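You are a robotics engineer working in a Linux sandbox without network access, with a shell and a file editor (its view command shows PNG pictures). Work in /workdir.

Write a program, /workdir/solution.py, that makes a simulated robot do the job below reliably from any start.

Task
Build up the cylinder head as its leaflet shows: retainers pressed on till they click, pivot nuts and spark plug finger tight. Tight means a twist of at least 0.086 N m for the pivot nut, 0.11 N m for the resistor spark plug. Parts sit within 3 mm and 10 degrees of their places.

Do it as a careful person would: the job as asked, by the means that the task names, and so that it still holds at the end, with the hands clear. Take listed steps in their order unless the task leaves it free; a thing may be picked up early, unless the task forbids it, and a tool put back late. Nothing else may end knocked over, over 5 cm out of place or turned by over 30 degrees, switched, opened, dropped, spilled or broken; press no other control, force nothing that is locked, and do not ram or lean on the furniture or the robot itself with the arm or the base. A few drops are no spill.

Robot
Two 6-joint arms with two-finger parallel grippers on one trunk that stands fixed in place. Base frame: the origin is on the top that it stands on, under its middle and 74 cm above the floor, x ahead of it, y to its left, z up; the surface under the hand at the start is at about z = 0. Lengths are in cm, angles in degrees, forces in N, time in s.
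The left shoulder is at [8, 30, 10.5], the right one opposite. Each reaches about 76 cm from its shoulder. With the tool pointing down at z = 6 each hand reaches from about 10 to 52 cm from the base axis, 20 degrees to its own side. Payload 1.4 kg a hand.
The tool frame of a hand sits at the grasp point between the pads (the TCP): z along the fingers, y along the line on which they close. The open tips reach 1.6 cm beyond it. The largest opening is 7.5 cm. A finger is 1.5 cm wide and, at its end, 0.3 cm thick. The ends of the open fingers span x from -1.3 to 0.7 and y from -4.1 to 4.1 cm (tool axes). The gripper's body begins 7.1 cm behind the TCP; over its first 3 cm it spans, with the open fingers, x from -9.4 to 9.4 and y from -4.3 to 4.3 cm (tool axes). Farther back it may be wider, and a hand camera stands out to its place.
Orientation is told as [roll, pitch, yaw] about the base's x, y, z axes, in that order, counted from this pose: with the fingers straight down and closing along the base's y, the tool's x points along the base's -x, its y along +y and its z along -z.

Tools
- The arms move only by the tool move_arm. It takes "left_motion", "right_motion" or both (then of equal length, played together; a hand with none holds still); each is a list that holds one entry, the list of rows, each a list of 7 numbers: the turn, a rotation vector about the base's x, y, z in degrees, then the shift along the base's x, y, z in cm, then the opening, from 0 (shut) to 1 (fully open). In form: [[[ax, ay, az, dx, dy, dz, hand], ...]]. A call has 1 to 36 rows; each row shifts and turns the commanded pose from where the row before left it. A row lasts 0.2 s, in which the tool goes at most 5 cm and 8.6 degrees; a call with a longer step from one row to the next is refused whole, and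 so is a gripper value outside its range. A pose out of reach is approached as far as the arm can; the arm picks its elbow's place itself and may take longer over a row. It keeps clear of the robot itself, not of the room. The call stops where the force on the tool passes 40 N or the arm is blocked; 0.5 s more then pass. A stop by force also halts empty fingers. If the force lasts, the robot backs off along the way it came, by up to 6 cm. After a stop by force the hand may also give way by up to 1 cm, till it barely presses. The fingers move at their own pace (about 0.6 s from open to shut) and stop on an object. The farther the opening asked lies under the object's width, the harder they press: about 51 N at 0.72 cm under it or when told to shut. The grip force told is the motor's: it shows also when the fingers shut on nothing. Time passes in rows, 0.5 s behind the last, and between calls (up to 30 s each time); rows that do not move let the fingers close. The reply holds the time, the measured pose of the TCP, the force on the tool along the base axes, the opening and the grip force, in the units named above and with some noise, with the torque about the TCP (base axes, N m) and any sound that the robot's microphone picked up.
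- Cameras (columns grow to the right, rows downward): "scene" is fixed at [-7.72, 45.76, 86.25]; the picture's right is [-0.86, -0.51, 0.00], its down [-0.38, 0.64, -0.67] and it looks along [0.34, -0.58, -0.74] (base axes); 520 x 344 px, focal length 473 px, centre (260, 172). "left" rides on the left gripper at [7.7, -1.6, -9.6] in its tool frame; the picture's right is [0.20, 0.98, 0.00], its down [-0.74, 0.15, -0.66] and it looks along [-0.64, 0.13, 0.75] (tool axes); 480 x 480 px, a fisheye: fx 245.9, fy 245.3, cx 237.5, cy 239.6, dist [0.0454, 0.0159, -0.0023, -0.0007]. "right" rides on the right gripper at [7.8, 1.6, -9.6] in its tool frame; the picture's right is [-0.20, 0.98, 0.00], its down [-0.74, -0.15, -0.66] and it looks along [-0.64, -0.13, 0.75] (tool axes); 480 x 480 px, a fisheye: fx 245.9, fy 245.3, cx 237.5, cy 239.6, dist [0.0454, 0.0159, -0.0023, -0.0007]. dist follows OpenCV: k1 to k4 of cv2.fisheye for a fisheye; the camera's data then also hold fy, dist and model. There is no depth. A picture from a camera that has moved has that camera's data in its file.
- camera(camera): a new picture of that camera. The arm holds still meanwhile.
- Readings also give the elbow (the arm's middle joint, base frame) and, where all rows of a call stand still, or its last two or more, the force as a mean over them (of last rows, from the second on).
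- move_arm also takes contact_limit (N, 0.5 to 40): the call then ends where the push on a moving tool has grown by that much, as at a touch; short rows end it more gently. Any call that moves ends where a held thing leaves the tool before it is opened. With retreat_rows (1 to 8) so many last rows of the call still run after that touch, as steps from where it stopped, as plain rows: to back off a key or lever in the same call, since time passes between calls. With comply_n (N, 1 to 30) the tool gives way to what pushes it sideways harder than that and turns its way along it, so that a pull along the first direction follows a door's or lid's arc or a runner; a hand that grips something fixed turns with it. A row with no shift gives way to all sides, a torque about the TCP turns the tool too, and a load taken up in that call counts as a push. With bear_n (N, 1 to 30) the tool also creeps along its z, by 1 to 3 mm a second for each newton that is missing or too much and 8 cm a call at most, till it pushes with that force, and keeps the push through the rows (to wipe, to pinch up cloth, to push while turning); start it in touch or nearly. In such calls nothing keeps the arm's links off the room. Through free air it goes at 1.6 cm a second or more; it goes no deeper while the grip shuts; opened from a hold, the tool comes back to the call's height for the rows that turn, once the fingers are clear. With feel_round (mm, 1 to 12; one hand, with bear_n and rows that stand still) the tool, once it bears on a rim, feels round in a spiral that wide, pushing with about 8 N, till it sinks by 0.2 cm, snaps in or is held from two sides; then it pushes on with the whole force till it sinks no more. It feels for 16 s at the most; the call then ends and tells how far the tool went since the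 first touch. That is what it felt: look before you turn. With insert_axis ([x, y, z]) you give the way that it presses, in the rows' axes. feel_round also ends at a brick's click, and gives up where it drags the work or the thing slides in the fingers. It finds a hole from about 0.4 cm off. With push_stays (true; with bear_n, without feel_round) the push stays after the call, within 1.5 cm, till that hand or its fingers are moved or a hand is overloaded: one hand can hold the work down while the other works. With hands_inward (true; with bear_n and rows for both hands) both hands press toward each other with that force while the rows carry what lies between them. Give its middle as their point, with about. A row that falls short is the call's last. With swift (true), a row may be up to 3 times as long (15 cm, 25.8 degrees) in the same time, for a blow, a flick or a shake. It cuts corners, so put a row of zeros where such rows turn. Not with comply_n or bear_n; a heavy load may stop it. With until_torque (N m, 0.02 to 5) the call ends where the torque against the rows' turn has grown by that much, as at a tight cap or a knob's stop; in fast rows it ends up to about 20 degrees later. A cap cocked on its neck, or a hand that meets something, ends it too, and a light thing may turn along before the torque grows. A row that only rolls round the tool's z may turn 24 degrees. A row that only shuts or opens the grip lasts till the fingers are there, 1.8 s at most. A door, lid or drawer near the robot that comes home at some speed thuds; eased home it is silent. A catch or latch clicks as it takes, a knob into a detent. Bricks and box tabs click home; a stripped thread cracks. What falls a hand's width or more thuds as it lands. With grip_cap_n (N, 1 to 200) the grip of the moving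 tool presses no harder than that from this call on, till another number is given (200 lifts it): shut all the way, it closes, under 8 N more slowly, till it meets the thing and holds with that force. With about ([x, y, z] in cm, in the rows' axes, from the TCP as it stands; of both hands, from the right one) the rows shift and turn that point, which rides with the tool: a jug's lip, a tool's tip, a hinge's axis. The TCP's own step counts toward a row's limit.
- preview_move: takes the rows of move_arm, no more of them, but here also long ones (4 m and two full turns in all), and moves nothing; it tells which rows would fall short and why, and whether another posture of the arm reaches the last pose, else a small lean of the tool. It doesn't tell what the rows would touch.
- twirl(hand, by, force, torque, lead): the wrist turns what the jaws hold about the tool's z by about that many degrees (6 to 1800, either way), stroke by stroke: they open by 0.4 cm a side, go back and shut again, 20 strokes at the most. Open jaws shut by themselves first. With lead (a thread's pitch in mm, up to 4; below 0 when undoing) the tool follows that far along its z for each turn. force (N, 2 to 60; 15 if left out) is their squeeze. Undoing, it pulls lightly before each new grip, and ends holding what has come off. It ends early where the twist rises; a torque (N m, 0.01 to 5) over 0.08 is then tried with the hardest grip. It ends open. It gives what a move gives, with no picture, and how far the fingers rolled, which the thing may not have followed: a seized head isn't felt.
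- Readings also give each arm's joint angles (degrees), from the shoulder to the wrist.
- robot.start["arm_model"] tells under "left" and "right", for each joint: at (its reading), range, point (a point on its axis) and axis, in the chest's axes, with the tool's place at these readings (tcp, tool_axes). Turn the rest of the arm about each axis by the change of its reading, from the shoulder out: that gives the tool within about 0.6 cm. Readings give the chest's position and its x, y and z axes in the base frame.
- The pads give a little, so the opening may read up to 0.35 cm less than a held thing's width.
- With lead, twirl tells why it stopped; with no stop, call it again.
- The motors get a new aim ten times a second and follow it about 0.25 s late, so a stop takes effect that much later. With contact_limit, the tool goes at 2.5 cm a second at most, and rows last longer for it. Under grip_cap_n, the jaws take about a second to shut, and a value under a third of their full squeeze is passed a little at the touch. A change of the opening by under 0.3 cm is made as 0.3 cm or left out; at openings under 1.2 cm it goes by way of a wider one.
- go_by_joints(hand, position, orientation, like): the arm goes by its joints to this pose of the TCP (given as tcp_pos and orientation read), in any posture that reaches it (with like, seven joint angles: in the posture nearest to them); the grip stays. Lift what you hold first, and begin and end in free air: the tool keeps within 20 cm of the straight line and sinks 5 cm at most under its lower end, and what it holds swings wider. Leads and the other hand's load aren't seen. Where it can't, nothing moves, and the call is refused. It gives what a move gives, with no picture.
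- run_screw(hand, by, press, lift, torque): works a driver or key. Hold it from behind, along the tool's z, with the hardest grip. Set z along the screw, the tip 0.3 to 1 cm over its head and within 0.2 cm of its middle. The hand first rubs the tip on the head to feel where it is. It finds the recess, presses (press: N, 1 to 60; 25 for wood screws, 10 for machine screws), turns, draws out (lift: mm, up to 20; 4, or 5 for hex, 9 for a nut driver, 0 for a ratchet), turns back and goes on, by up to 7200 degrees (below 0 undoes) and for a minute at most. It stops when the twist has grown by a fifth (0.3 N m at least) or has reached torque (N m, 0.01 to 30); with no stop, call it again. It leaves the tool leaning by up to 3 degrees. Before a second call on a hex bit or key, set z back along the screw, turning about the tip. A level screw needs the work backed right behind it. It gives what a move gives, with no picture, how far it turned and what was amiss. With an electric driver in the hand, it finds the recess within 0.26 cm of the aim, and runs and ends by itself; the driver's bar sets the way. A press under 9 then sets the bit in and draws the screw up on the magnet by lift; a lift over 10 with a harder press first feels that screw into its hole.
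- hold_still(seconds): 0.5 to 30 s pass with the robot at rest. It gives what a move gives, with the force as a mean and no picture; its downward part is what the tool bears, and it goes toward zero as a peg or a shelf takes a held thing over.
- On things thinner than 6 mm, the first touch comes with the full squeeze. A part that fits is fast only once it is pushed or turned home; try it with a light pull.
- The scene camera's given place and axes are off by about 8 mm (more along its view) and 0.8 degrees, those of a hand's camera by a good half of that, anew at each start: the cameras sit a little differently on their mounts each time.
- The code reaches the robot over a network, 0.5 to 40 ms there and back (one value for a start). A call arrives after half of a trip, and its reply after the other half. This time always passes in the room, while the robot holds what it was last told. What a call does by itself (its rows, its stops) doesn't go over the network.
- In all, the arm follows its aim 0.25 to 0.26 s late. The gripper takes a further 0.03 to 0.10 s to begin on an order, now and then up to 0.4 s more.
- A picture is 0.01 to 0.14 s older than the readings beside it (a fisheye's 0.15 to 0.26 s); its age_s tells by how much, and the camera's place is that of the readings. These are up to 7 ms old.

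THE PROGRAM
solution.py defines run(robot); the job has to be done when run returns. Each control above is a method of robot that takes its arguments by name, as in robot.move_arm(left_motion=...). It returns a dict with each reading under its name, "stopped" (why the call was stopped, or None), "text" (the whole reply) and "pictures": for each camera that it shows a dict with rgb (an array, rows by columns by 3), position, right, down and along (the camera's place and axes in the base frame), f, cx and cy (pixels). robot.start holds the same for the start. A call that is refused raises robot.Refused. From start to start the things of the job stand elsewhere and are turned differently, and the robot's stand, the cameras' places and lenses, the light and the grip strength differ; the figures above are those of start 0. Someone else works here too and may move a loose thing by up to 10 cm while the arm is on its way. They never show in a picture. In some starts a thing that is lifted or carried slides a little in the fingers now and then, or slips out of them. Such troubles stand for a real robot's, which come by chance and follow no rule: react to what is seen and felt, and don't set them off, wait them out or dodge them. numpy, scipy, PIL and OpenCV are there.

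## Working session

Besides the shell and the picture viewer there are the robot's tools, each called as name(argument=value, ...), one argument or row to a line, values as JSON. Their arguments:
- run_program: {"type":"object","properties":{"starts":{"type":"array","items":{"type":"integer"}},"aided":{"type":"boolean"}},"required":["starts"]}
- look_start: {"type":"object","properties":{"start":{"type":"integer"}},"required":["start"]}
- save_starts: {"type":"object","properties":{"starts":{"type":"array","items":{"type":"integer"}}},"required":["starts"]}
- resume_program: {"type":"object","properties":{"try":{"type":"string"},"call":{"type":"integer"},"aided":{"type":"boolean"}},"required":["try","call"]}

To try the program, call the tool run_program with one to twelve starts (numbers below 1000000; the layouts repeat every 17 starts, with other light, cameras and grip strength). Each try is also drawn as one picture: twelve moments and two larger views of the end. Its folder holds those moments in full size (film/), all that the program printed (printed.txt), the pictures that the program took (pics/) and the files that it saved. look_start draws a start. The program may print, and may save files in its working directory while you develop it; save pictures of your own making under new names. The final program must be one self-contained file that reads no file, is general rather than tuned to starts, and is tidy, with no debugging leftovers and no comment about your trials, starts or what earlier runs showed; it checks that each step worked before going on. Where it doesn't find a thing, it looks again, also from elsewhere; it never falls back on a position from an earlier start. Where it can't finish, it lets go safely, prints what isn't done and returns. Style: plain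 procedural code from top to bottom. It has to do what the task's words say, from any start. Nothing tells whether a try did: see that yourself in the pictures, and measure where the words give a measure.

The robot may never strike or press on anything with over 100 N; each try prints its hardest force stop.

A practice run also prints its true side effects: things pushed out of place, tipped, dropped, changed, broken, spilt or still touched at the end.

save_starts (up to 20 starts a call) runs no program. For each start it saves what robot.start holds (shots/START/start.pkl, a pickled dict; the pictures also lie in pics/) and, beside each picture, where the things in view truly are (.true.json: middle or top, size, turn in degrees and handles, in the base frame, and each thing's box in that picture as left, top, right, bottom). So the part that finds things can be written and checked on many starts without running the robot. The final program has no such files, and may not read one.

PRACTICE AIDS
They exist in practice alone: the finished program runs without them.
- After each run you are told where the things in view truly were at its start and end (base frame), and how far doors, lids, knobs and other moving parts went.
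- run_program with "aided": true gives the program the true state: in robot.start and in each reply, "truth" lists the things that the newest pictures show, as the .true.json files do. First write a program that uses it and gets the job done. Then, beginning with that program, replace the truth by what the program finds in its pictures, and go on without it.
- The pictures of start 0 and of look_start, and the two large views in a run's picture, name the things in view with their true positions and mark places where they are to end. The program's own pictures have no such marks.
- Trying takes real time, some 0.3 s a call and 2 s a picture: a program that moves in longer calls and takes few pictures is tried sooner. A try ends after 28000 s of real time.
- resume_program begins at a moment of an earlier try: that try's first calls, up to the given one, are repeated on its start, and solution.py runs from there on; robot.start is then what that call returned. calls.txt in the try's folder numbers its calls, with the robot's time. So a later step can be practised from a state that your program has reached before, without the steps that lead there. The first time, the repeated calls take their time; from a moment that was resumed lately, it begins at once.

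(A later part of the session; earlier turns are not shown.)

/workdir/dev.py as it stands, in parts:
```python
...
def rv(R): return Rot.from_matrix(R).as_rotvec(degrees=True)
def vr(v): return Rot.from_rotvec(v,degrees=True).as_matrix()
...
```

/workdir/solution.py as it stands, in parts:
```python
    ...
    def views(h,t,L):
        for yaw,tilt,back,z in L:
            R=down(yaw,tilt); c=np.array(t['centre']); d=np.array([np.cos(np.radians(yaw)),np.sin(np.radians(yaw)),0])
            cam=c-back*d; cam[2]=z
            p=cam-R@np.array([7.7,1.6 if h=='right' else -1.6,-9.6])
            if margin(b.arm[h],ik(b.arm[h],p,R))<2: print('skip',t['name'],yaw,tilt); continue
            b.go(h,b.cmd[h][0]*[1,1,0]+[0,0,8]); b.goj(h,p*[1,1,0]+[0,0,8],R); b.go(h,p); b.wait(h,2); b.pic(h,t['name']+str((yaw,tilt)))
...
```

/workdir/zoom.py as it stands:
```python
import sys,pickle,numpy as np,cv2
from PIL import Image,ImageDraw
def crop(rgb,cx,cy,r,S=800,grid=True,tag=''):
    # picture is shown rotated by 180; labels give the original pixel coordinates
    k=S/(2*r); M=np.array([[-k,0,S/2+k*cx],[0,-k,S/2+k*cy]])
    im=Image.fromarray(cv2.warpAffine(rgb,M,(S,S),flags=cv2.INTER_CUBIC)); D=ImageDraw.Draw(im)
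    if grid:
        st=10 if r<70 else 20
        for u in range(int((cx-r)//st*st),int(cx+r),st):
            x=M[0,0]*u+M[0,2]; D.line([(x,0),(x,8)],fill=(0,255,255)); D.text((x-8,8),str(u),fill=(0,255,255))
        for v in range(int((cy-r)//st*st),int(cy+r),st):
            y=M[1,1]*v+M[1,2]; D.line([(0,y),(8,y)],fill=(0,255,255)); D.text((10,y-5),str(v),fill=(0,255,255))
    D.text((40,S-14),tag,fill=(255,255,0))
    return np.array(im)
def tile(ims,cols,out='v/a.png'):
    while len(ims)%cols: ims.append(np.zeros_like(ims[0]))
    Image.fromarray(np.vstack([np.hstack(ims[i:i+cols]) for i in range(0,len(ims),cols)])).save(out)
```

```bash
cd /workdir; awk '/joint/{print; next} {print}' runs/005_start0/printed.txt | head -80 | cut -c1-100; python3 - <<'E'
from zoom import *
from dev import *
def proj(p,X):
    A=np.array([p['right'],p['down'],p['along']]); c=(np.atleast_2d(X)-p['position'])@A.T
    r=np.hypot(c[:,0],c[:,1]); t=np.arctan2(r,c[:,2]); k=p['dist']; td=t*(1+k[0]*t**2+k[1]*t**4+k[2]*t**6+k[3]*t**8)
    return np.c_[p['cx']+p['f']*td*c[:,0]/r,p['cy']+p['fy']*td*c[:,1]/r]
ims=[]
for run in ('005_start6','005_start0'):
  P=pickle.load(open(f'runs/{run}/data.pkl','rb'))['pics']
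  for i,p in enumerate(P):
    if p['tag'][0]=='g': continue
    nm=p['tag'].split('(')[0]
    t=min((t for t in p['truth'] if t['name']==nm),key=lambda t:np.linalg.norm(np.array(t['centre'])-p['position']))
    u=proj(p,t['centre'])[0]; d=np.linalg.norm(np.array(t['centre'])-p['position'])
    ims.append(crop(p['rgb'],*u,(max(t['size'])/2+1.2)/d*250,390,False,f"{i} {p['tag']}"))
print(len(ims)); tile(ims,5)
E
```

```text
   ! ["right hand out of reach, approached as far as the arm can: row 6 (row 6: the arm would meet t
   ! ["right hand out of reach, approached as far as the arm can: row 1 (row 1: the arm would meet t
skip push rod guide 170 38
   ! ["right hand out of reach, approached as far as the arm can: row 10 (row 10: the arm would meet
joint 0
3 [ 2.5   0.15  0.85  0.12 -0.54  0.36] [-1.4, -0.6, -1.0] [0.05, -0.03, -0.02]
2.5 [ 2.2   0.16  0.82  0.15 -0.56  0.26] [-0.3, 0.0, -0.7] [0.02, 0.02, -0.03]
2 [ 1.88  0.23  0.61  0.16 -0.48  0.25] [-0.9, -0.2, -0.6] [0.0, -0.01, 0.0]
1.5 [ 1.61  0.17  0.7  -0.06 -0.53  0.18] [-0.1, 0.6, -0.4] [0.02, 0.04, 0.0]
1 [ 0.89  0.15  0.47 -0.06 -0.27  0.17] [-0.1, 0.7, -0.4] [0.01, -0.03, -0.03]
0.5 [ 0.58  0.2   0.2  -0.06 -0.21  0.17] [-1.9, 0.2, -0.2] [0.03, 0.0, 0.01]
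0 [-0.    0.15  0.24 -0.05 -0.21  0.18] [-1.2, 0.0, -0.2] [0.04, -0.01, -0.02]
-0.5 [-0.33  0.16  0.25 -0.07 -0.19  0.26] [0.6, -0.1, -0.4] [0.02, 0.05, 0.01]
-1 [-0.83  0.15  0.24 -0.05 -0.19  0.26] [0.2, 0.0, -0.1] [0.02, 0.01, -0.01]
-1.2 [-1.05  0.13  0.26 -0.07 -0.08  0.34] [0.5, 0.3, 0.8] [0.02, 0.04, 0.03]
-1.4 [-1.15  0.11  0.29 -0.08 -0.08  0.34] [1.3, 0.1, 0.7] [0.0, 0.02, 0.01]
-1.6 [-1.41  0.13  0.24 -0.05 -0.09  0.27] [0.9, -0.7, 0.1] [0.0, 0.02, 0.03]
-3 [-2.78  0.06  0.32 -0.06 -0.07  0.4 ] [1.1, -0.1, 0.1] [0.03, 0.02, 0.0]
-1 [-1.24  0.13  0.26 -0.07 -0.08  0.34] [-0.3, -0.2, 0.9] [0.04, 0.03, 0.04]
0 [-0.24  0.12  0.3  -0.08 -0.2   0.25] [1.5, -0.2, 0.6] [0.03, 0.03, 0.03]
1 [ 0.72  0.14  0.22 -0.03 -0.2   0.21] [1.5, -0.2, 0.2] [0.02, -0.02, -0.02]
1.2 [ 0.97  0.18  0.21 -0.05 -0.19  0.26] [0.1, 0.7, -1.0] [-0.01, 0.02, -0.01]
0 [ 0.28  0.11  0.31 -0.08 -0.19  0.26] [2.1, 0.5, 0.6] [0.0, -0.01, -0.02]
joint 1
3 [-0.14  2.41  0.35 -0.09 -0.16  0.28] [-2.3, 1.2, -1.3] [0.04, -0.01, -0.03]
2.5 [-0.19  2.43  0.35 -0.09 -0.25  0.33] [-0.5, 0.3, -0.3] [0.02, -0.02, -0.03]
2 [-0.04  2.39  0.35 -0.07 -0.16  0.28] [-0.8, 0.0, -0.8] [0.04, -0.02, 0.02]
1.5 [-0.1   2.31  0.32 -0.08 -0.09  0.22] [0.6, -0.8, 0.3] [0.02, 0.04, -0.02]
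1 [-0.2   1.69  0.33 -0.06 -0.1   0.24] [0.5, -0.1, -0.8] [0.02, 0.02, 0.02]
0.5 [-0.12  1.33  0.34 -0.13 -0.07  0.23] [0.8, -0.4, 0.1] [0.01, 0.0, 0.0]
0 [-0.08  0.84  0.35 -0.16 -0.06  0.29] [-0.1, 0.0, -0.3] [0.0, -0.01, 0.0]
-0.5 [-0.12  0.28  0.4  -0.15 -0.06  0.26] [0.6, 0.3, -1.1] [-0.01, -0.05, -0.01]
-1 [-0.11 -0.06  0.28 -0.11 -0.03  0.29] [1.4, -0.6, -1.0] [0.03, 0.0, -0.03]
-1.2 [-0.16 -0.1   0.23 -0.12 -0.06  0.23] [-0.1, -0.2, -0.9] [0.0, -0.01, -0.01]
-1.4 [-0.16 -0.42  0.27 -0.15 -0.01  0.25] [0.8, -0.3, -0.7] [0.01, 0.0, -0.01]
-1.6 [-0.19 -0.51  0.28 -0.17 -0.04  0.22] [0.6, 0.1, -0.2] [-0.03, 0.0, -0.01]
-3 [-0.11 -2.27  0.39 -0.24 -0.05  0.26] [0.0, 0.6, -1.4] [-0.01, -0.03, 0.02]
-1 [-0.04 -1.77  0.32 -0.17 -0.05  0.31] [-1.1, -0.2, 0.1] [0.04, -0.01, 0.01]
0 [-0.26 -0.62  0.27 -0.13 -0.15  0.26] [-1.6, -0.2, 0.2] [-0.01, -0.02, 0.04]
1 [-0.04  0.58  0.12  0.02 -0.01  0.33] [-1.5, -0.1, 0.1] [0.02, -0.02, 0.0]
1.2 [-0.2   0.81  0.27 -0.22 -0.2   0.27] [-2.0, 0.2, -0.1] [0.02, -0.01, -0.01]
0 [-0.15  0.69  0.31 -0.26 -0.13  0.22] [0.3, -1.0, -0.5] [0.04, 0.0, 0.01]
joint 2
3 [-0.08  0.61  2.93 -0.28 -0.06  0.23] [1.9, -0.2, 0.5] [0.0, 0.0, -0.03]
2.5 [-0.14  0.62  2.9  -0.26 -0.05  0.27] [-0.9, 0.2, -1.4] [-0.02, 0.01, -0.02]
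2 [-0.17  0.53  2.83 -0.29 -0.1   0.15] [0.1, -0.3, -0.2] [0.03, -0.03, 0.01]
1.5 [-0.09  0.59  1.99 -0.24 -0.02  0.24] [0.2, -0.1, -1.3] [0.01, -0.02, 0.01]
1 [-0.15  0.58  1.78 -0.31 -0.09  0.19] [-0.4, 0.3, -1.2] [0.01, -0.01, -0.03]
0.5 [-0.18  0.64  1.12 -0.22 -0.08  0.18] [0.3, 0.7, -0.8] [-0.01, -0.03, 0.02]
0 [-0.14  0.5   0.86 -0.23 -0.05  0.23] [-0.4, -0.5, -1.0] [-0.01, 0.01, -0.01]
-0.5 [-0.25  0.44  0.41 -0.24 -0.05  0.23] [-0.7, -0.6, -1.2] [0.01, -0.05, -0.03]
-1 [-0.07  0.5  -0.16 -0.23 -0.04  0.22] [0.7, 0.7, -1.0] [0.03, 0.01, -0.01]
-1.2 [-0.13  0.4  -0.55 -0.25 -0.04  0.18] [-0.8, 0.8, -0.5] [0.02, -0.02, -0.02]
-1.4 [-0.16  0.46 -1.08 -0.1   0.01  0.26] [0.9, 0.0, -0.1] [-0.01, 0.04, 0.0]
-1.6 [-0.12  0.47 -1.11 -0.07  0.    0.2 ] [-0.7, -1.0, -1.5] [-0.01, -0.03, 0.0]
-3 [ 0.04  0.47 -2.41 -0.11  0.07  0.31] [-1.8, 0.0, -0.7] [0.01, 0.01, -0.02]
-1 [ 0.03  0.43 -1.29 -0.07  0.07  0.26] [0.4, -0.3, 0.6] [0.0, -0.01, 0.03]
0 [-0.15  0.33 -0.04 -0.28 -0.06  0.24] [1.7, -0.7, 0.4] [0.0, -0.04, -0.01]
1 [-0.2   0.25  1.01 -0.32 -0.1   0.17] [1.0, -0.1, 0.2] [0.01, -0.01, 0.01]
1.2 [-0.13  0.32  1.05 -0.24 -0.05  0.23] [1.9, 0.6, -0.1] [-0.03, -0.04, 0.02]
0 [-0.13  0.32  0.28 -0.08 -0.06  0.25] [-1.0, 0.1, -0.3] [0.0, 0.0, -0.03]
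joint 3
3 [-0.31  0.21  0.38  2.08 -0.17  0.21] [0.4, -0.5, 0.6] [0.0, -0.03, -0.01]
2.5 [-0.21  0.33  0.28  2.15 -0.05  0.21] [-0.6, 0.4, 0.3] [0.01, 0.0, 0.02]
2 [-0.18  0.31  0.33  1.82 -0.1   0.24] [0.3, -0.2, -0.3] [0.01, -0.01, 0.02]
1.5 [-0.11  0.26  0.38  1.7  -0.01  0.31] [-1.2, 1.3, -0.8] [0.01, 0.0, 0.01]
1 [-0.15  0.25  0.34  1.05 -0.06  0.2 ] [0.0, 0.6, -0.6] [-0.02, 0.02, 0.0]
0.5 [-0.11  0.34  0.16  1.04 -0.07  0.24] [-0.7, 0.4, -0.3] [-0.01, 0.05, 0.0]
0 [-0.04  0.25  0.27  0.1  -0.04  0.23] [0.3, 0.3, -0.6] [0.0, 0.04, -0.01]
-0.5 [ 0.    0.32  0.16  0.13 -0.04  0.28] [-0.3, -0.5, -0.8] [0.01, 0.01, -0.02]
-1 [-0.15  0.33  0.19 -0.92 -0.05  0.16] [0.6, 0.0, 1.0] [0.04, 0.01, -0.02]
-1.2 [-0.15  0.32  0.2  -1.02 -0.06  0.17] [1.1, 0.2, -0.1] [0.0, -0.01, 0.0]
-1.4 [-0.13  0.32  0.18 -1.   -0.06  0.18] [0.3, 0.1, 0.4] [0.01, 0.02, 0.01]
-1.6 [-0.14  0.34  0.15 -0.99 -0.06  0.17] [-0.4, 0.0, -0.3] [0.01, 0.04, -0.05]
-3 [ 0.02  0.32  0.21 -2.67  0.03  0.19] [-0.1, -0.6, 0.1] [-0.01, -0.02, -0.01]
-1 [-0.    0.36  0.11 -1.18  0.01  0.22] [-2.1, 0.6, -0.4] [0.02, -0.02, 0.04]
0 [-0.14  0.23  0.28 -0.7  -0.11  0.16] [0.5, -0.7, -0.6] [0.0, -0.02, 0.02]
1 [-0.12  0.27  0.25  0.51 -0.07  0.25] [-0.1, -0.4, -0.4] [-0.02, -0.04, 0.02]
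1.2 [-0.1   0.26  0.26  0.5  -0.06  0.26] [-0.1, -0.3, 0.5] [0.0, 0.0, -0.02]
0 [-0.07  0.27  0.22  0.03 -0.07  0.21] [-0.7, 0.7, 0.0] [0.03, -0.03, 0.03]
22
```

View /workdir/v/a.png

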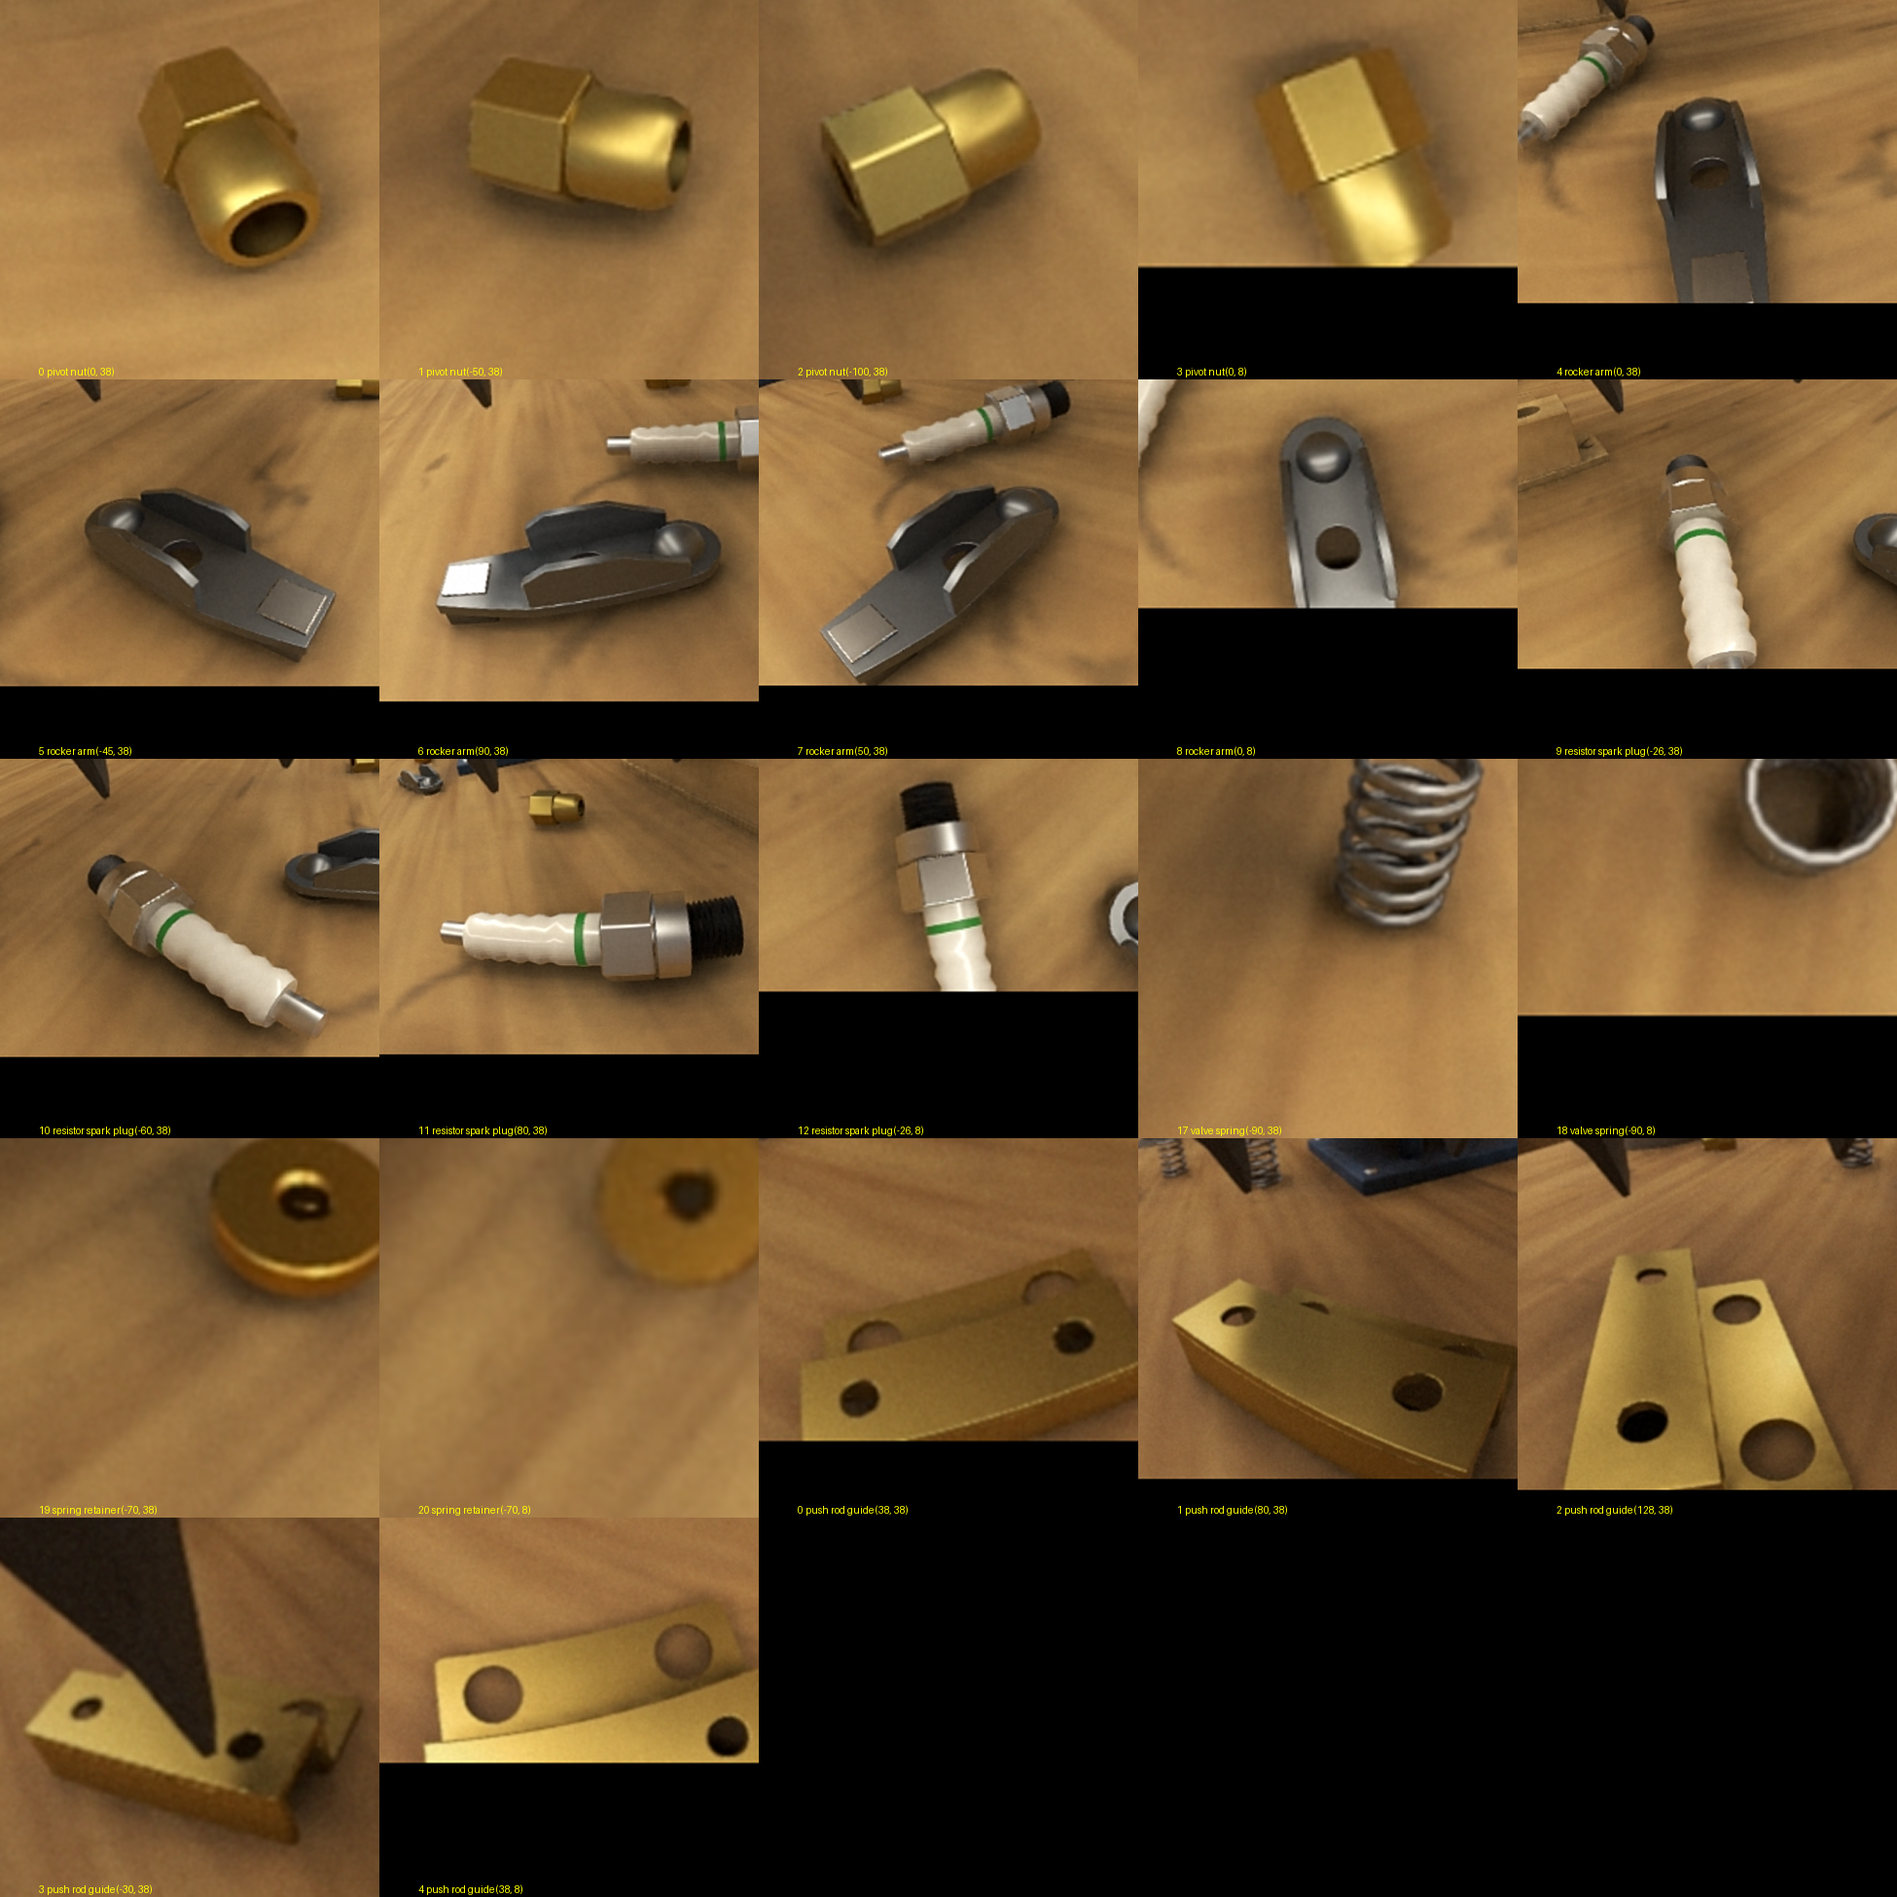

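```bash
cd /workdir; cat >> dev.py <<'E'
def cam_axes(p): 
    U,_,V=np.linalg.svd(np.array([p['right'],p['down'],p['along']]).T); return U@V
def lens(p,c):
    c=np.atleast_2d(c); r=np.hypot(c[:,0],c[:,1])+1e-12; t=np.arctan2(r,c[:,2]); k=p['dist']; td=t*(1+k[0]*t**2+k[1]*t**4+k[2]*t**6+k[3]*t**8)
    return np.c_[p['cx']+p['f']*td*c[:,0]/r,p['cy']+p['fy']*td*c[:,1]/r]
def unlens(p,u):
    u=np.atleast_2d(u); x=(u[:,0]-p['cx'])/p['f']; y=(u[:,1]-p['cy'])/p['fy']; td=np.hypot(x,y)+1e-12; t=td.copy(); k=p['dist']
    for _ in range(8): t=td/(1+k[0]*t**2+k[1]*t**4+k[2]*t**6+k[3]*t**8)
    return np.c_[np.sin(t)*x/td,np.sin(t)*y/td,np.cos(t)]
def proj(p,X,pose=None):
    c,A=pose or (p['position'],cam_axes(p)); return lens(p,(np.atleast_2d(X)-c)@A)
E
cat > sfm0.py <<'E'
from dev import *
from zoom import *
from scipy.optimize import least_squares
np.set_printoptions(precision=2,suppress=True,linewidth=150)
D=pickle.load(open('runs/004_start1/data.pkl','rb')); P=D['pics']
print('truth' in D['log'][3][2])
C={2:((210,135,105,0,0),dict(plug=(393,572),sL=(349,68),sR=(562,93),vL=(326,227),vR=(553,254),scNL=(121,675),scNR=(591,741))),
7:((215,165,105,800,0),dict(plug=(1461,399),sR=(1104,124),sL=(1051,320),vR=(1243,192),vL=(1216,385),hR=(1054,288),hL=(1010,454),scNL=(1448,734))),
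9:((235,115,105,0,800),dict(plug=(131,1201),sL=(542,920),sR=(622,1173),vL=(376,990),vR=(434,1233),hL=(562,1035))),
4:((215,85,90,800,800),dict(plug=(1129,1521),sL=(1081,855),sR=(1373,895),vL=(1044,1064),vR=(1355,1108)))}
obs=[]
for i,((cx,cy,r,ox,oy),pts) in C.items():
    for n,(x,y) in pts.items(): obs.append((i,n,np.array([cx-(x-ox-400)*r/400,cy-(y-oy-400)*r/400])))
# retainer holes: darkest spot near the predicted place
ims=[]
for i in C:
    p=P[i]
    for n,X in dict(r1=[39.2,30.5,.9],r2=[47.7,10.2,.9]).items():
        u=proj(p,X)[0]
        if not(10<u[0]<470 and 10<u[1]<470): continue
        im=cv2.GaussianBlur(p['rgb'].astype(np.float32),(0,0),2.5)+5; m=np.log(im[...,0]/im[...,2])
        yy,xx=np.mgrid[:480,:480]; m=(m-1.25).clip(0)*(np.hypot(xx-u[0],yy-u[1])<25)
        if m.sum()<8: continue
        w=m>m.max()*.4; c=np.array([xx[w].mean(),yy[w].mean()]); print(i,n,u,c); obs.append((i,n,c))
names=sorted({o[1] for o in obs}); fixed=dict(r1=np.array([39.2,30.5,.7]),r2=np.array([47.7,10.2,.7]))
def f(x):
    X={n:fixed.get(n,x[3*k:3*k+3]) for k,n in enumerate(names)}; y=x[3*len(names):].reshape(-1,6)
    pose={i:(P[i]['position']+y[k,:3],vr(y[k,3:])@cam_axes(P[i])) for k,i in enumerate(C)}
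    return np.concatenate([proj(P[i],X[n],pose[i])[0]-u for i,n,u in obs]+[(y/[1,1,1,4,4,4]).ravel(),[10*(X['sL'][2]-X['sR'][2]),10*(X['plug'][2]-X['hL'][2]),10*(X['scNL'][2]-X['scNR'][2])]])
s=least_squares(f,np.r_[np.tile([35,18,8.],len(names)),np.zeros(24)])
for k,n in enumerate(names): print(n,s.x[3*k:3*k+3])
print(s.x[3*len(names):].reshape(-1,6),np.std(s.fun))
pickle.dump({i:(P[i]['position']+y[:3],vr(y[3:])@cam_axes(P[i])) for i,y in zip(C,s.x[3*len(names):].reshape(-1,6))},open('sfm0.pkl','wb'))
E
python3 sfm0.py
```

```text
True
2 r1 [331.51 170.75] [325.7  163.89]
7 r2 [304.33 189.71] [299.79 190.21]
9 r2 [129.34  75.9 ] [121.23  84.09]
4 r1 [359.78 110.9 ] [350.77 111.3 ]
hL [38.83 17.97  9.  ]
hR [ 198.95 -282.83 -466.28]
plug [29.91 15.78  9.04]
r1 [1286.31 1600.31 1539.6 ]
r2 [ 2209.08 -3218.59 -3601.02]
sL [36.89 17.96 14.61]
sR [36.92 13.94 14.62]
scNL [28.64 21.35  1.61]
scNR [28.86 10.15  1.61]
vL [34.47 17.9  12.95]
vR [34.53 13.87 12.95]
[[-0.08  0.22  0.06  1.58 -0.58 -0.55]
 [ 0.56 -0.19  0.22  1.28 -0.2  -0.47]
 [-0.76 -0.36 -0.15  0.8   0.73 -2.05]
 [-0.65  0.19 -0.28  1.69  0.28 -0.51]] 0.2716444367488879
```

```bash
cd /workdir; cat > vis.py <<'E'
import numpy as np, cv2
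from scipy.spatial import ConvexHull
from scipy.ndimage import map_coordinates
from dev import *
def frame(p=(0,0,0),R=np.eye(3)):
    T=np.eye(4); T[:3,:3]=R; T[:3,3]=p; return T
def inv(T): return frame(-T[:3,:3].T@T[:3,3],T[:3,:3].T)
def app(T,X): return np.asarray(X)@T[:3,:3].T+T[:3,3]
def camT(p): return frame(p['position'],cam_axes(p))
def ring(r,z,x=0,y=0,n=20,a0=0):
    a=np.arange(n)*2*np.pi/n+a0; return np.c_[x+r*np.cos(a),y+r*np.sin(a),np.full(n,z)]
def cyl(r,z0,z1,x=0,y=0,r1=None,n=20,a0=0): return np.r_[ring(r,z0,x,y,n,a0),ring(r if r1 is None else r1,z1,x,y,n,a0)]
def rrect(x0,x1,y0,y1,r,z,n=6):
    out=[]
    for k,(x,y) in enumerate([(x1-r,y1-r),(x0+r,y1-r),(x0+r,y0+r),(x1-r,y0+r)]):
        a=np.pi/2*(k+np.arange(n+1)/n); out.append(np.c_[x+r*np.cos(a),y+r*np.sin(a),np.full(n+1,z)])
    return np.concatenate(out)
def box(x0,x1,y0,y1,z0,z1): return np.array([[x,y,z] for x in (x0,x1) for y in (y0,y1) for z in (z0,z1)],float)
def prism(P,z1): return np.r_[P,P*[1,1,0]+[0,0,z1]]
NONE,ANY,DARK,GREY,BRASS,OUT=range(6)
def model(solids,loops=()):
    """solids: (points, kind of outline, kind of crease); loops: (points ccw seen from the side they face, kind)"""
    V=[];E=[];N=[];K=[];PL=[];first=[];n=0;own=[];vs=[]
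    for si,(P,ko,kc) in enumerate(solids):
        h=ConvexHull(P); eq=h.equations
        for i,nb in enumerate(h.neighbors):
            for k,j in enumerate(nb):
                c=eq[i,:3]@eq[j,:3]
                if j>i and c<.99999:
                    E.append(np.delete(h.simplices[i],k)+n); N.append([eq[i,:3],eq[j,:3]]); K.append([ko,kc if c<.75 else NONE]); own.append(si)
        first.append(sum(map(len,PL))); PL.append(eq[np.unique(eq.round(5),axis=0,return_index=True)[1]]); V.append(P); vs.append((n,n+len(P))); n+=len(P)
    for P,k in loops:
        nr=np.cross(P[1]-P[0],P[len(P)//2]-P[0]); nr/=np.linalg.norm(nr)
        for i in range(len(P)):
            E.append([n+i,n+(i+1)%len(P)]); N.append([nr,nr]); K.append([NONE,k]); own.append(-1)
        V.append(P); n+=len(P)
    return dict(V=np.concatenate(V),E=np.array(E),N=np.array(N),K=np.array(K),PL=np.concatenate(PL),first=np.array(first),own=np.array(own),vs=vs)
def hidden(m,c,X,grow=-.02,far=1.):
    d0=m['PL'][:,:3]@c+m['PL'][:,3]-grow; d1=X@m['PL'][:,:3].T+m['PL'][:,3]-grow
    den=d0-d1; t=d0/np.where(abs(den)<1e-9,1e-9,den)
    tin=np.maximum.reduceat(np.where(den>0,t,np.where(d0>0,np.inf,0)),m['first'],axis=1)
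    tout=np.minimum.reduceat(np.where(den<0,t,far),m['first'],axis=1)
    return (tin<np.minimum(tout,far)).any(1)
def samples(m,T,p,others=(),gap=2.5):
    """T: model in the camera's frame. others: (model, pose in camera frame, margin)"""
    c=inv(T)[:3,3]; A=m['V'][m['E'][:,0]]; B=m['V'][m['E'][:,1]]
    f=np.einsum('ekj,ej->ek',m['N'],c-A)>0
    kind=np.where(f[:,0]!=f[:,1],m['K'][:,0],np.where(f[:,0],m['K'][:,1],NONE)); e=np.flatnonzero(kind)
    L=np.linalg.norm(lens(p,app(T,A[e]))-lens(p,app(T,B[e])),axis=1)/gap; S=np.r_[0,np.cumsum(L)]
    s=np.arange(.5,S[-1]); k=np.searchsorted(S,s)-1; t=(s-S[k])/L[k]; e=e[k]
    X=A[e]+t[:,None]*(B[e]-A[e]); Y=app(T,X); u=lens(p,Y)
    ok=(u>4).all(1)&(u<475).all(1)&(np.hypot(u[:,0]-p['cx'],u[:,1]-p['cy'])<272)&~hidden(m,c,X)
    for o,To,g in others: Ti=inv(To); ok&=~hidden(o,Ti[:3,3],app(Ti,Y),g)
    e,t,X,u=e[ok],t[ok],X[ok],u[ok]
    d=B[e]-A[e]; d/=np.linalg.norm(d,axis=1)[:,None]
    tan=lens(p,app(T,X+.01*d))-u; tan/=np.linalg.norm(tan,axis=1)[:,None]; n=np.c_[-tan[:,1],tan[:,0]]
    out=np.where((m['own'][e]<0)[:,None],np.cross(d,m['N'][e,0]),m['N'][e].sum(1))
    n*=np.sign(((lens(p,app(T,X+.01*out))-u)*n).sum(1)+1e-12)[:,None]
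    return dict(e=e,t=t,X=X,u=u,n=n,kind=kind[e])
def profiles(p,s,L,step=.5):
    d=np.arange(-L,L+.01,step); dd=np.arange(-L-1,L+1.01,step); im=p.setdefault('im',p['rgb'].astype(np.float32))
    tan=s['n'][:,::-1]*[1,-1]; c=0
    for k in (-1,0,1):
        U=(s['u'][:,None]+k*tan[:,None]+dd[None,:,None]*s['n'][:,None]).astype(np.float32)
        c=c+cv2.remap(im,U[...,0],U[...,1],cv2.INTER_LINEAR,borderMode=cv2.BORDER_REPLICATE)/3
    k=int(round(1/step)); g=(c[:,k+k//2:-(k//2)]-c[:,k//2:-(k+k//2)]); mean=(c[:,2*k:]+c[:,:-2*k])/2+15
    y=g.mean(2)/mean.mean(2); b=g[...,2]/mean[...,2]-g[...,0]/mean[...,0]; K=s['kind'][:,None]
    r=np.select([K==DARK,K==GREY,K==BRASS],[y.clip(0),np.hypot(2*(-b).clip(0),.0*y),np.hypot(2*b.clip(0),.5*y)],np.hypot(y,2*b))
    return d,r
def peaks(d,r,lo=.035):
    a,b,c=r[:,:-2],r[:,1:-1],r[:,2:]; ok=(b>a)&(b>=c)&(b>lo)
    off=d[1:-1]+(d[1]-d[0])*.5*(a-c)/np.where(ok,a-2*b+c,-1)
    w=np.where(ok,b*b/(b*b+.1**2),0); top=np.argsort(-w,axis=1)[:,:6]
    return np.take_along_axis(off,top,1),np.take_along_axis(w,top,1)
def jac(p,T,s):
    Y=app(T,s['X']); u=s['u']; G=np.stack([((lens(p,Y+1e-3*T[:3,k])-u)*s['n']).sum(1)*1e3 for k in range(3)],1)
    return np.c_[G,np.cross(s['X'],G)*np.pi/180]
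def nudge(T,x): return T@frame(x[:3],vr(x[3:]))
def soft(off,w,pred,sg):
    g=w*np.exp(-.5*((off-pred[:,None])/sg)**2); tot=g.sum(1)
    return (g*off).sum(1)/(tot+1e-9),tot/(tot+.15)
def fit(p,m,T,W,others=(),sig=(4,2,1,.6),gap=2.5,T0=None):
    """W: 6x6 information of the prior about T0 in the model's frame"""
    T0=T if T0 is None else T0
    for sg in sig:
        s=samples(m,T,p,others,gap)
        if len(s['u'])<8: return T,0,None
        off,w=peaks(*profiles(p,s,np.ceil(3*sg+1))); J=jac(p,T,s); x=np.zeros(6); D=inv(T)@T0; x0=np.r_[D[:3,3],rv(D[:3,:3])]
        for _ in range(12):
            y,k=soft(off,w,J@x,sg); k=k/(4*sg*sg); H=J.T@(J*k[:,None]); x=np.linalg.solve(H+W,J.T@(k*y)+W@x0)
        T=nudge(T,x)
    y,k=soft(off,w,J@x,.6)
    return T,k.mean(),dict(s,y=y,k=k,H=H,res=y-J@x)
def draw(p,S,cx,cy,r,size=800,tag=''):
    from zoom import crop
    im=crop(p['rgb'],cx,cy,r,size,False,tag); k=size/2/r
    for s in S:
        for i,u in enumerate(s['u']):
            col=(0,255,0) if 'k' not in s or s['k'][i]>.4 else (255,0,0)
            cv2.circle(im,(int(16*(size/2-k*(u[0]-cx))),int(16*(size/2-k*(u[1]-cy)))),14,col,-1,cv2.LINE_AA,4)
    return im
E
python3 - <<'E'
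from vis import *
np.set_printoptions(precision=2,suppress=True,linewidth=150)
P=pickle.load(open('runs/004_start1/data.pkl','rb'))['pics']; ps=pickle.load(open('sfm0.pkl','rb'))
cr={2:(210,135,105,0,0),7:(215,165,105,800,0),9:(235,115,105,0,800),4:(215,85,90,800,800)}
def hit(i,x,y,z):
    cx,cy,r,ox,oy=cr[i]; d=ps[i][1]@unlens(P[i],[cx-(x-ox-400)*r/400,cy-(y-oy-400)*r/400])[0]; c=ps[i][0]
    return c+d*(z-c[2])/d[2]-[36.9,15.95,0]
for n,a in dict(near=(9,45,1200,9),far=(9,700,1110,9),left=(9,300,930,9),right=(9,400,1467,9),rimo_near=(9,262,1200,9.3),rimi_near=(9,288,1200,9.3),rimi_far=(9,668,1130,9.3),rimo_far=(9,690,1125,9.3),rimo_r=(9,540,1378,9.3),rimi_r=(9,535,1356,9.3),plug=(9,168,1201,9),seat=(9,199,1201,9),hole=(9,581,1035,9),b1=(2,82,693,1.2),b2=(2,623,770,1.2),b3=(7,926,695,1.2),sc=(7,960,673,1.6)).items(): print(n,hit(*a))
E
```

```text
near [-8.62 -0.01  9.  ]
far [ 4.42 -0.24  9.  ]
left [-3.09  5.2   9.  ]
right [-3.03 -5.57  9.  ]
rimo_near [-4.62 -0.46  9.3 ]
rimi_near [-4.16 -0.52  9.3 ]
rimi_far [ 3.43 -0.55  9.3 ]
rimo_far [ 3.93 -0.56  9.3 ]
rimo_r [-0.35 -4.56  9.3 ]
rimi_r [-0.35 -4.15  9.3 ]
plug [-6.34 -0.22  9.  ]
seat [-5.77 -0.28  9.  ]
hole [2.34 1.91 9.  ]
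b1 [-8.88  6.28  1.2 ]
b2 [-8.63 -6.73  1.2 ]
b3 [4.96 6.38 1.2 ]
sc [4.09 5.63 1.6 ]
```

```bash
cd /workdir; cat > ba.py <<'E'
from vis import *
from zoom import tile
from scipy.optimize import least_squares
np.set_printoptions(precision=2,suppress=True,linewidth=150)
def ba(build,par,sd,views,sigs=(3,2,1.2,.8,.6,.6),psd=(1,1,1,4,4,4),extra=None):
    """views: list of [pic, T(model in cam), others]; build(par)->model with fixed vertex order"""
    keys=[k for k in par if sd.get(k,.3)>0]; p0=dict(par); T0=[v[1].copy() for v in views]
    for sg in sigs:
        m=build(par); dV=[]
        for k in keys: dV.append((build(dict(par,**{k:par[k]+1e-3}))['V']-m['V'])*1e3)
        dV=np.array(dV); n=len(keys); data=[]
        for p,T,o in views:
            s=samples(m,T,p,o,1.5); off,w=peaks(*profiles(p,s,np.ceil(3*sg+1))); J=jac(p,T,s); E=m['E'][s['e']]
            dX=dV[:,E[:,0]]*(1-s['t'])[None,:,None]+dV[:,E[:,1]]*s['t'][None,:,None]
            data.append((s,off,w,np.c_[np.einsum('kij,ij->ik',dX,J[:,:3]),J]))
        x=np.zeros(n+6*len(views)); W=np.r_[[1/sd.get(k,.3)**2 for k in keys],np.tile(1/np.array(psd)**2,len(views))]
        x0=np.r_[[p0[k]-par[k] for k in keys],np.concatenate([np.r_[(inv(v[1])@t)[:3,3],rv((inv(v[1])@t)[:3,:3])] for v,t in zip(views,T0)])]
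        for it in range(15):
            H=np.diag(W); g=W*x0
            for i,(s,off,w,J) in enumerate(data):
                ix=np.r_[:n,n+6*i:n+6*i+6]; y,k=soft(off,w,J@x[ix],sg); s['k']=k; s['res']=y-J@x[ix]; k=k/(4*sg*sg)
                H[np.ix_(ix,ix)]+=J.T@(J*k[:,None]); g[ix]+=J.T@(k*y)
            x=np.linalg.solve(H,g)
        par=dict(par,**{k:par[k]+x[i] for i,k in enumerate(keys)})
        for i,v in enumerate(views): v[1]=nudge(v[1],x[n+6*i:n+6*i+6])
    C=np.sqrt(np.diag(np.linalg.inv(H)))
    print(' '.join(f'{k}={par[k]:.3f}({C[i]:.3f})' for i,k in enumerate(keys)))
    print('inl',np.array([d[0]['k'].mean() for d in data]))
    return par,[d[0] for d in data]
E
cat > ba_head.py <<'E'
from ba import *
P=pickle.load(open('runs/004_start1/data.pkl','rb'))['pics']; ps=pickle.load(open('sfm0.pkl','rb'))
def head(q):
    g=type('G',(),q); S=[(prism(rrect(g.x0,g.x1,-g.w,g.w,g.r,g.H),g.H-.25),NONE,NONE),(prism(rrect(g.x0+.1,g.x1-.1,-g.w+.1,g.w-.1,g.r,g.H-.1),g.H-6),NONE,NONE),(box(g.b0,g.b1,-g.bw,g.bw,0,g.bh),GREY,NONE)]
    L=[(rrect(g.x0,g.x1,-g.w,g.w,g.r,g.H),GREY),(ring(g.pr,g.H,g.px),DARK),(ring(g.ps,g.H,g.px),ANY),(rrect(g.i0,g.i1,-g.iw,g.iw,g.ir,g.H+g.ih),ANY)]
    for y in (-g.s,g.s):
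        S+=[(cyl(g.r1,g.H,g.h1,0,y),DARK,NONE),(cyl(g.r2,g.h1,g.h2,0,y),DARK,NONE),(cyl(g.v0,g.H,g.vh0,g.vx,y),ANY,NONE),(cyl(g.v1,g.H,g.vh1,g.vx,y),ANY,NONE),(cyl(g.v2,g.H,g.vh2,g.vx,y),ANY,NONE)]
        L+=[(ring(g.hr,g.H,g.hx,y),DARK)]
    return S,L
def build(q):
    S,L=head(q); T=frame([q['X'],q['Y'],0],rz(q['A']*10))
    S=[(app(T,a),b,c) for a,b,c in S]; L=[(app(T,a),b) for a,b in L]
    for x,y in ([39.2,30.5],[47.7,10.2]): S+=[(cyl(q['rr'],q['rz0'],q['rz1'],x,y),BRASS,NONE)]; L+=[(ring(q['rh'],q['rz1'],x,y),DARK)]
    for x,y in ([38.3,35.2],[21.6,8.5]): S+=[(cyl(q['sr'],0,3,x,y),GREY,NONE)]
    return model(S,L)
par=dict(X=36.9,Y=15.95,A=0.05,x0=-8.6,x1=4.42,w=5.4,r=1.3,H=9,b0=-8.8,b1=4.9,bw=6.45,bh=1.2,pr=.65,ps=1.2,px=-7,i0=-4.16,i1=3.43,iw=4.1,ir=.9,ih=.3,s=2.02,r1=.55,r2=.38,h1=13,h2=14.6,v0=.7,vh0=9.4,vx=-2.4,v1=.35,vh1=11.5,v2=.28,vh2=12.95,hr=.38,hx=1.95,rr=1.1,rz0=.3,rz1=.9,rh=.3,sr=1.03)
sd=dict(X=2,Y=2,H=2,h1=2,h2=2,vh0=2,vh1=2,vh2=2,rz1=.02,bh=1)
if __name__=='__main__':
    m=build(par); views=[]
    for i in range(1,12):
        j=min(ps,key=lambda j:np.linalg.norm(cam_axes(P[i])-cam_axes(P[j]))+.02*np.linalg.norm(P[i]['position']-P[j]['position']))
        T=camT(P[i])@inv(camT(P[j]))@frame(*ps[j]); T=inv(T); c=frame([35,16,9])
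        T,sc,s=fit(P[i],m,T,np.eye(6)*.01,sig=(8,6,4,3,2,1)) ; views.append([P[i],T,()])
    par,S=ba(build,par,sd,views,sigs=(4,3,3,2,2,1.2,.8,.6,.6),psd=(3,3,3,9,9,9))
    pickle.dump((par,[v[1] for v in views]),open('ba_head.pkl','wb'))
    tile([draw(views[i][0],[S[i]],240,140,150,620) for i in (0,2,4,5,6,7,8,9,10)],3)
    for p,T,_ in views: D=inv(T); print(D[:3,3]-p['position'],rv(D[:3,:3]@cam_axes(p).T))
E
time python3 ba_head.py
```

```text
X=37.041(0.022) Y=15.986(0.011) A=0.003(0.004) x0=-8.807(0.016) x1=4.386(0.012) w=5.495(0.009) r=1.378(0.018) H=8.425(0.028) b0=-9.144(0.022) b1=5.116(0.036) bw=6.550(0.013) bh=1.005(0.069) pr=0.710(0.005) ps=0.709(0.005) px=-7.206(0.015) i0=-4.193(0.011) i1=3.462(0.011) iw=4.182(0.008) ir=1.006(0.020) ih=0.451(0.012) s=2.106(0.004) r1=0.582(0.003) r2=0.415(0.004) h1=12.289(0.029) h2=13.938(0.028) v0=0.745(0.005) vh0=9.088(0.039) vx=-2.497(0.008) v1=0.306(0.006) vh1=10.508(0.063) v2=0.261(0.005) vh2=12.310(0.032) hr=0.418(0.008) hx=1.992(0.014) rr=-0.260(0.018) rz0=0.769(0.057) rz1=0.876(0.017) rh=0.260(0.015) sr=0.907(0.006)
inl [0.79 0.78 0.77 0.79 0.81 0.76 0.79 0.76 0.76 0.79 0.79]
[-0.6   0.85 -0.36] [ 1.39 -0.54 -1.46]
[-0.41  0.67 -0.25] [ 1.28 -1.05 -1.6 ]
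[-0.36  0.64 -0.31] [ 1.34 -0.67 -1.75]
[-0.9   0.5  -0.57] [ 1.64  0.05 -1.59]
[-0.72  0.46 -0.42] [ 1.75  0.1  -1.49]
[ 0.17  0.84 -0.16] [ 0.96 -1.04 -0.58]
[0.6  0.37 0.03] [ 0.81 -0.72 -1.64]
[0.66 0.22 0.06] [ 0.9  -0.35 -1.69]
[-1.02 -0.52 -0.43] [ 1.62  0.08 -2.73]
[-0.86  0.   -0.35] [ 1.36 -0.25 -1.66]
[-0.79 -0.34 -0.34] [ 1.17  0.06 -0.7 ]
real	0m11.236s
user	0m14.523s
sys	0m0.593s
```

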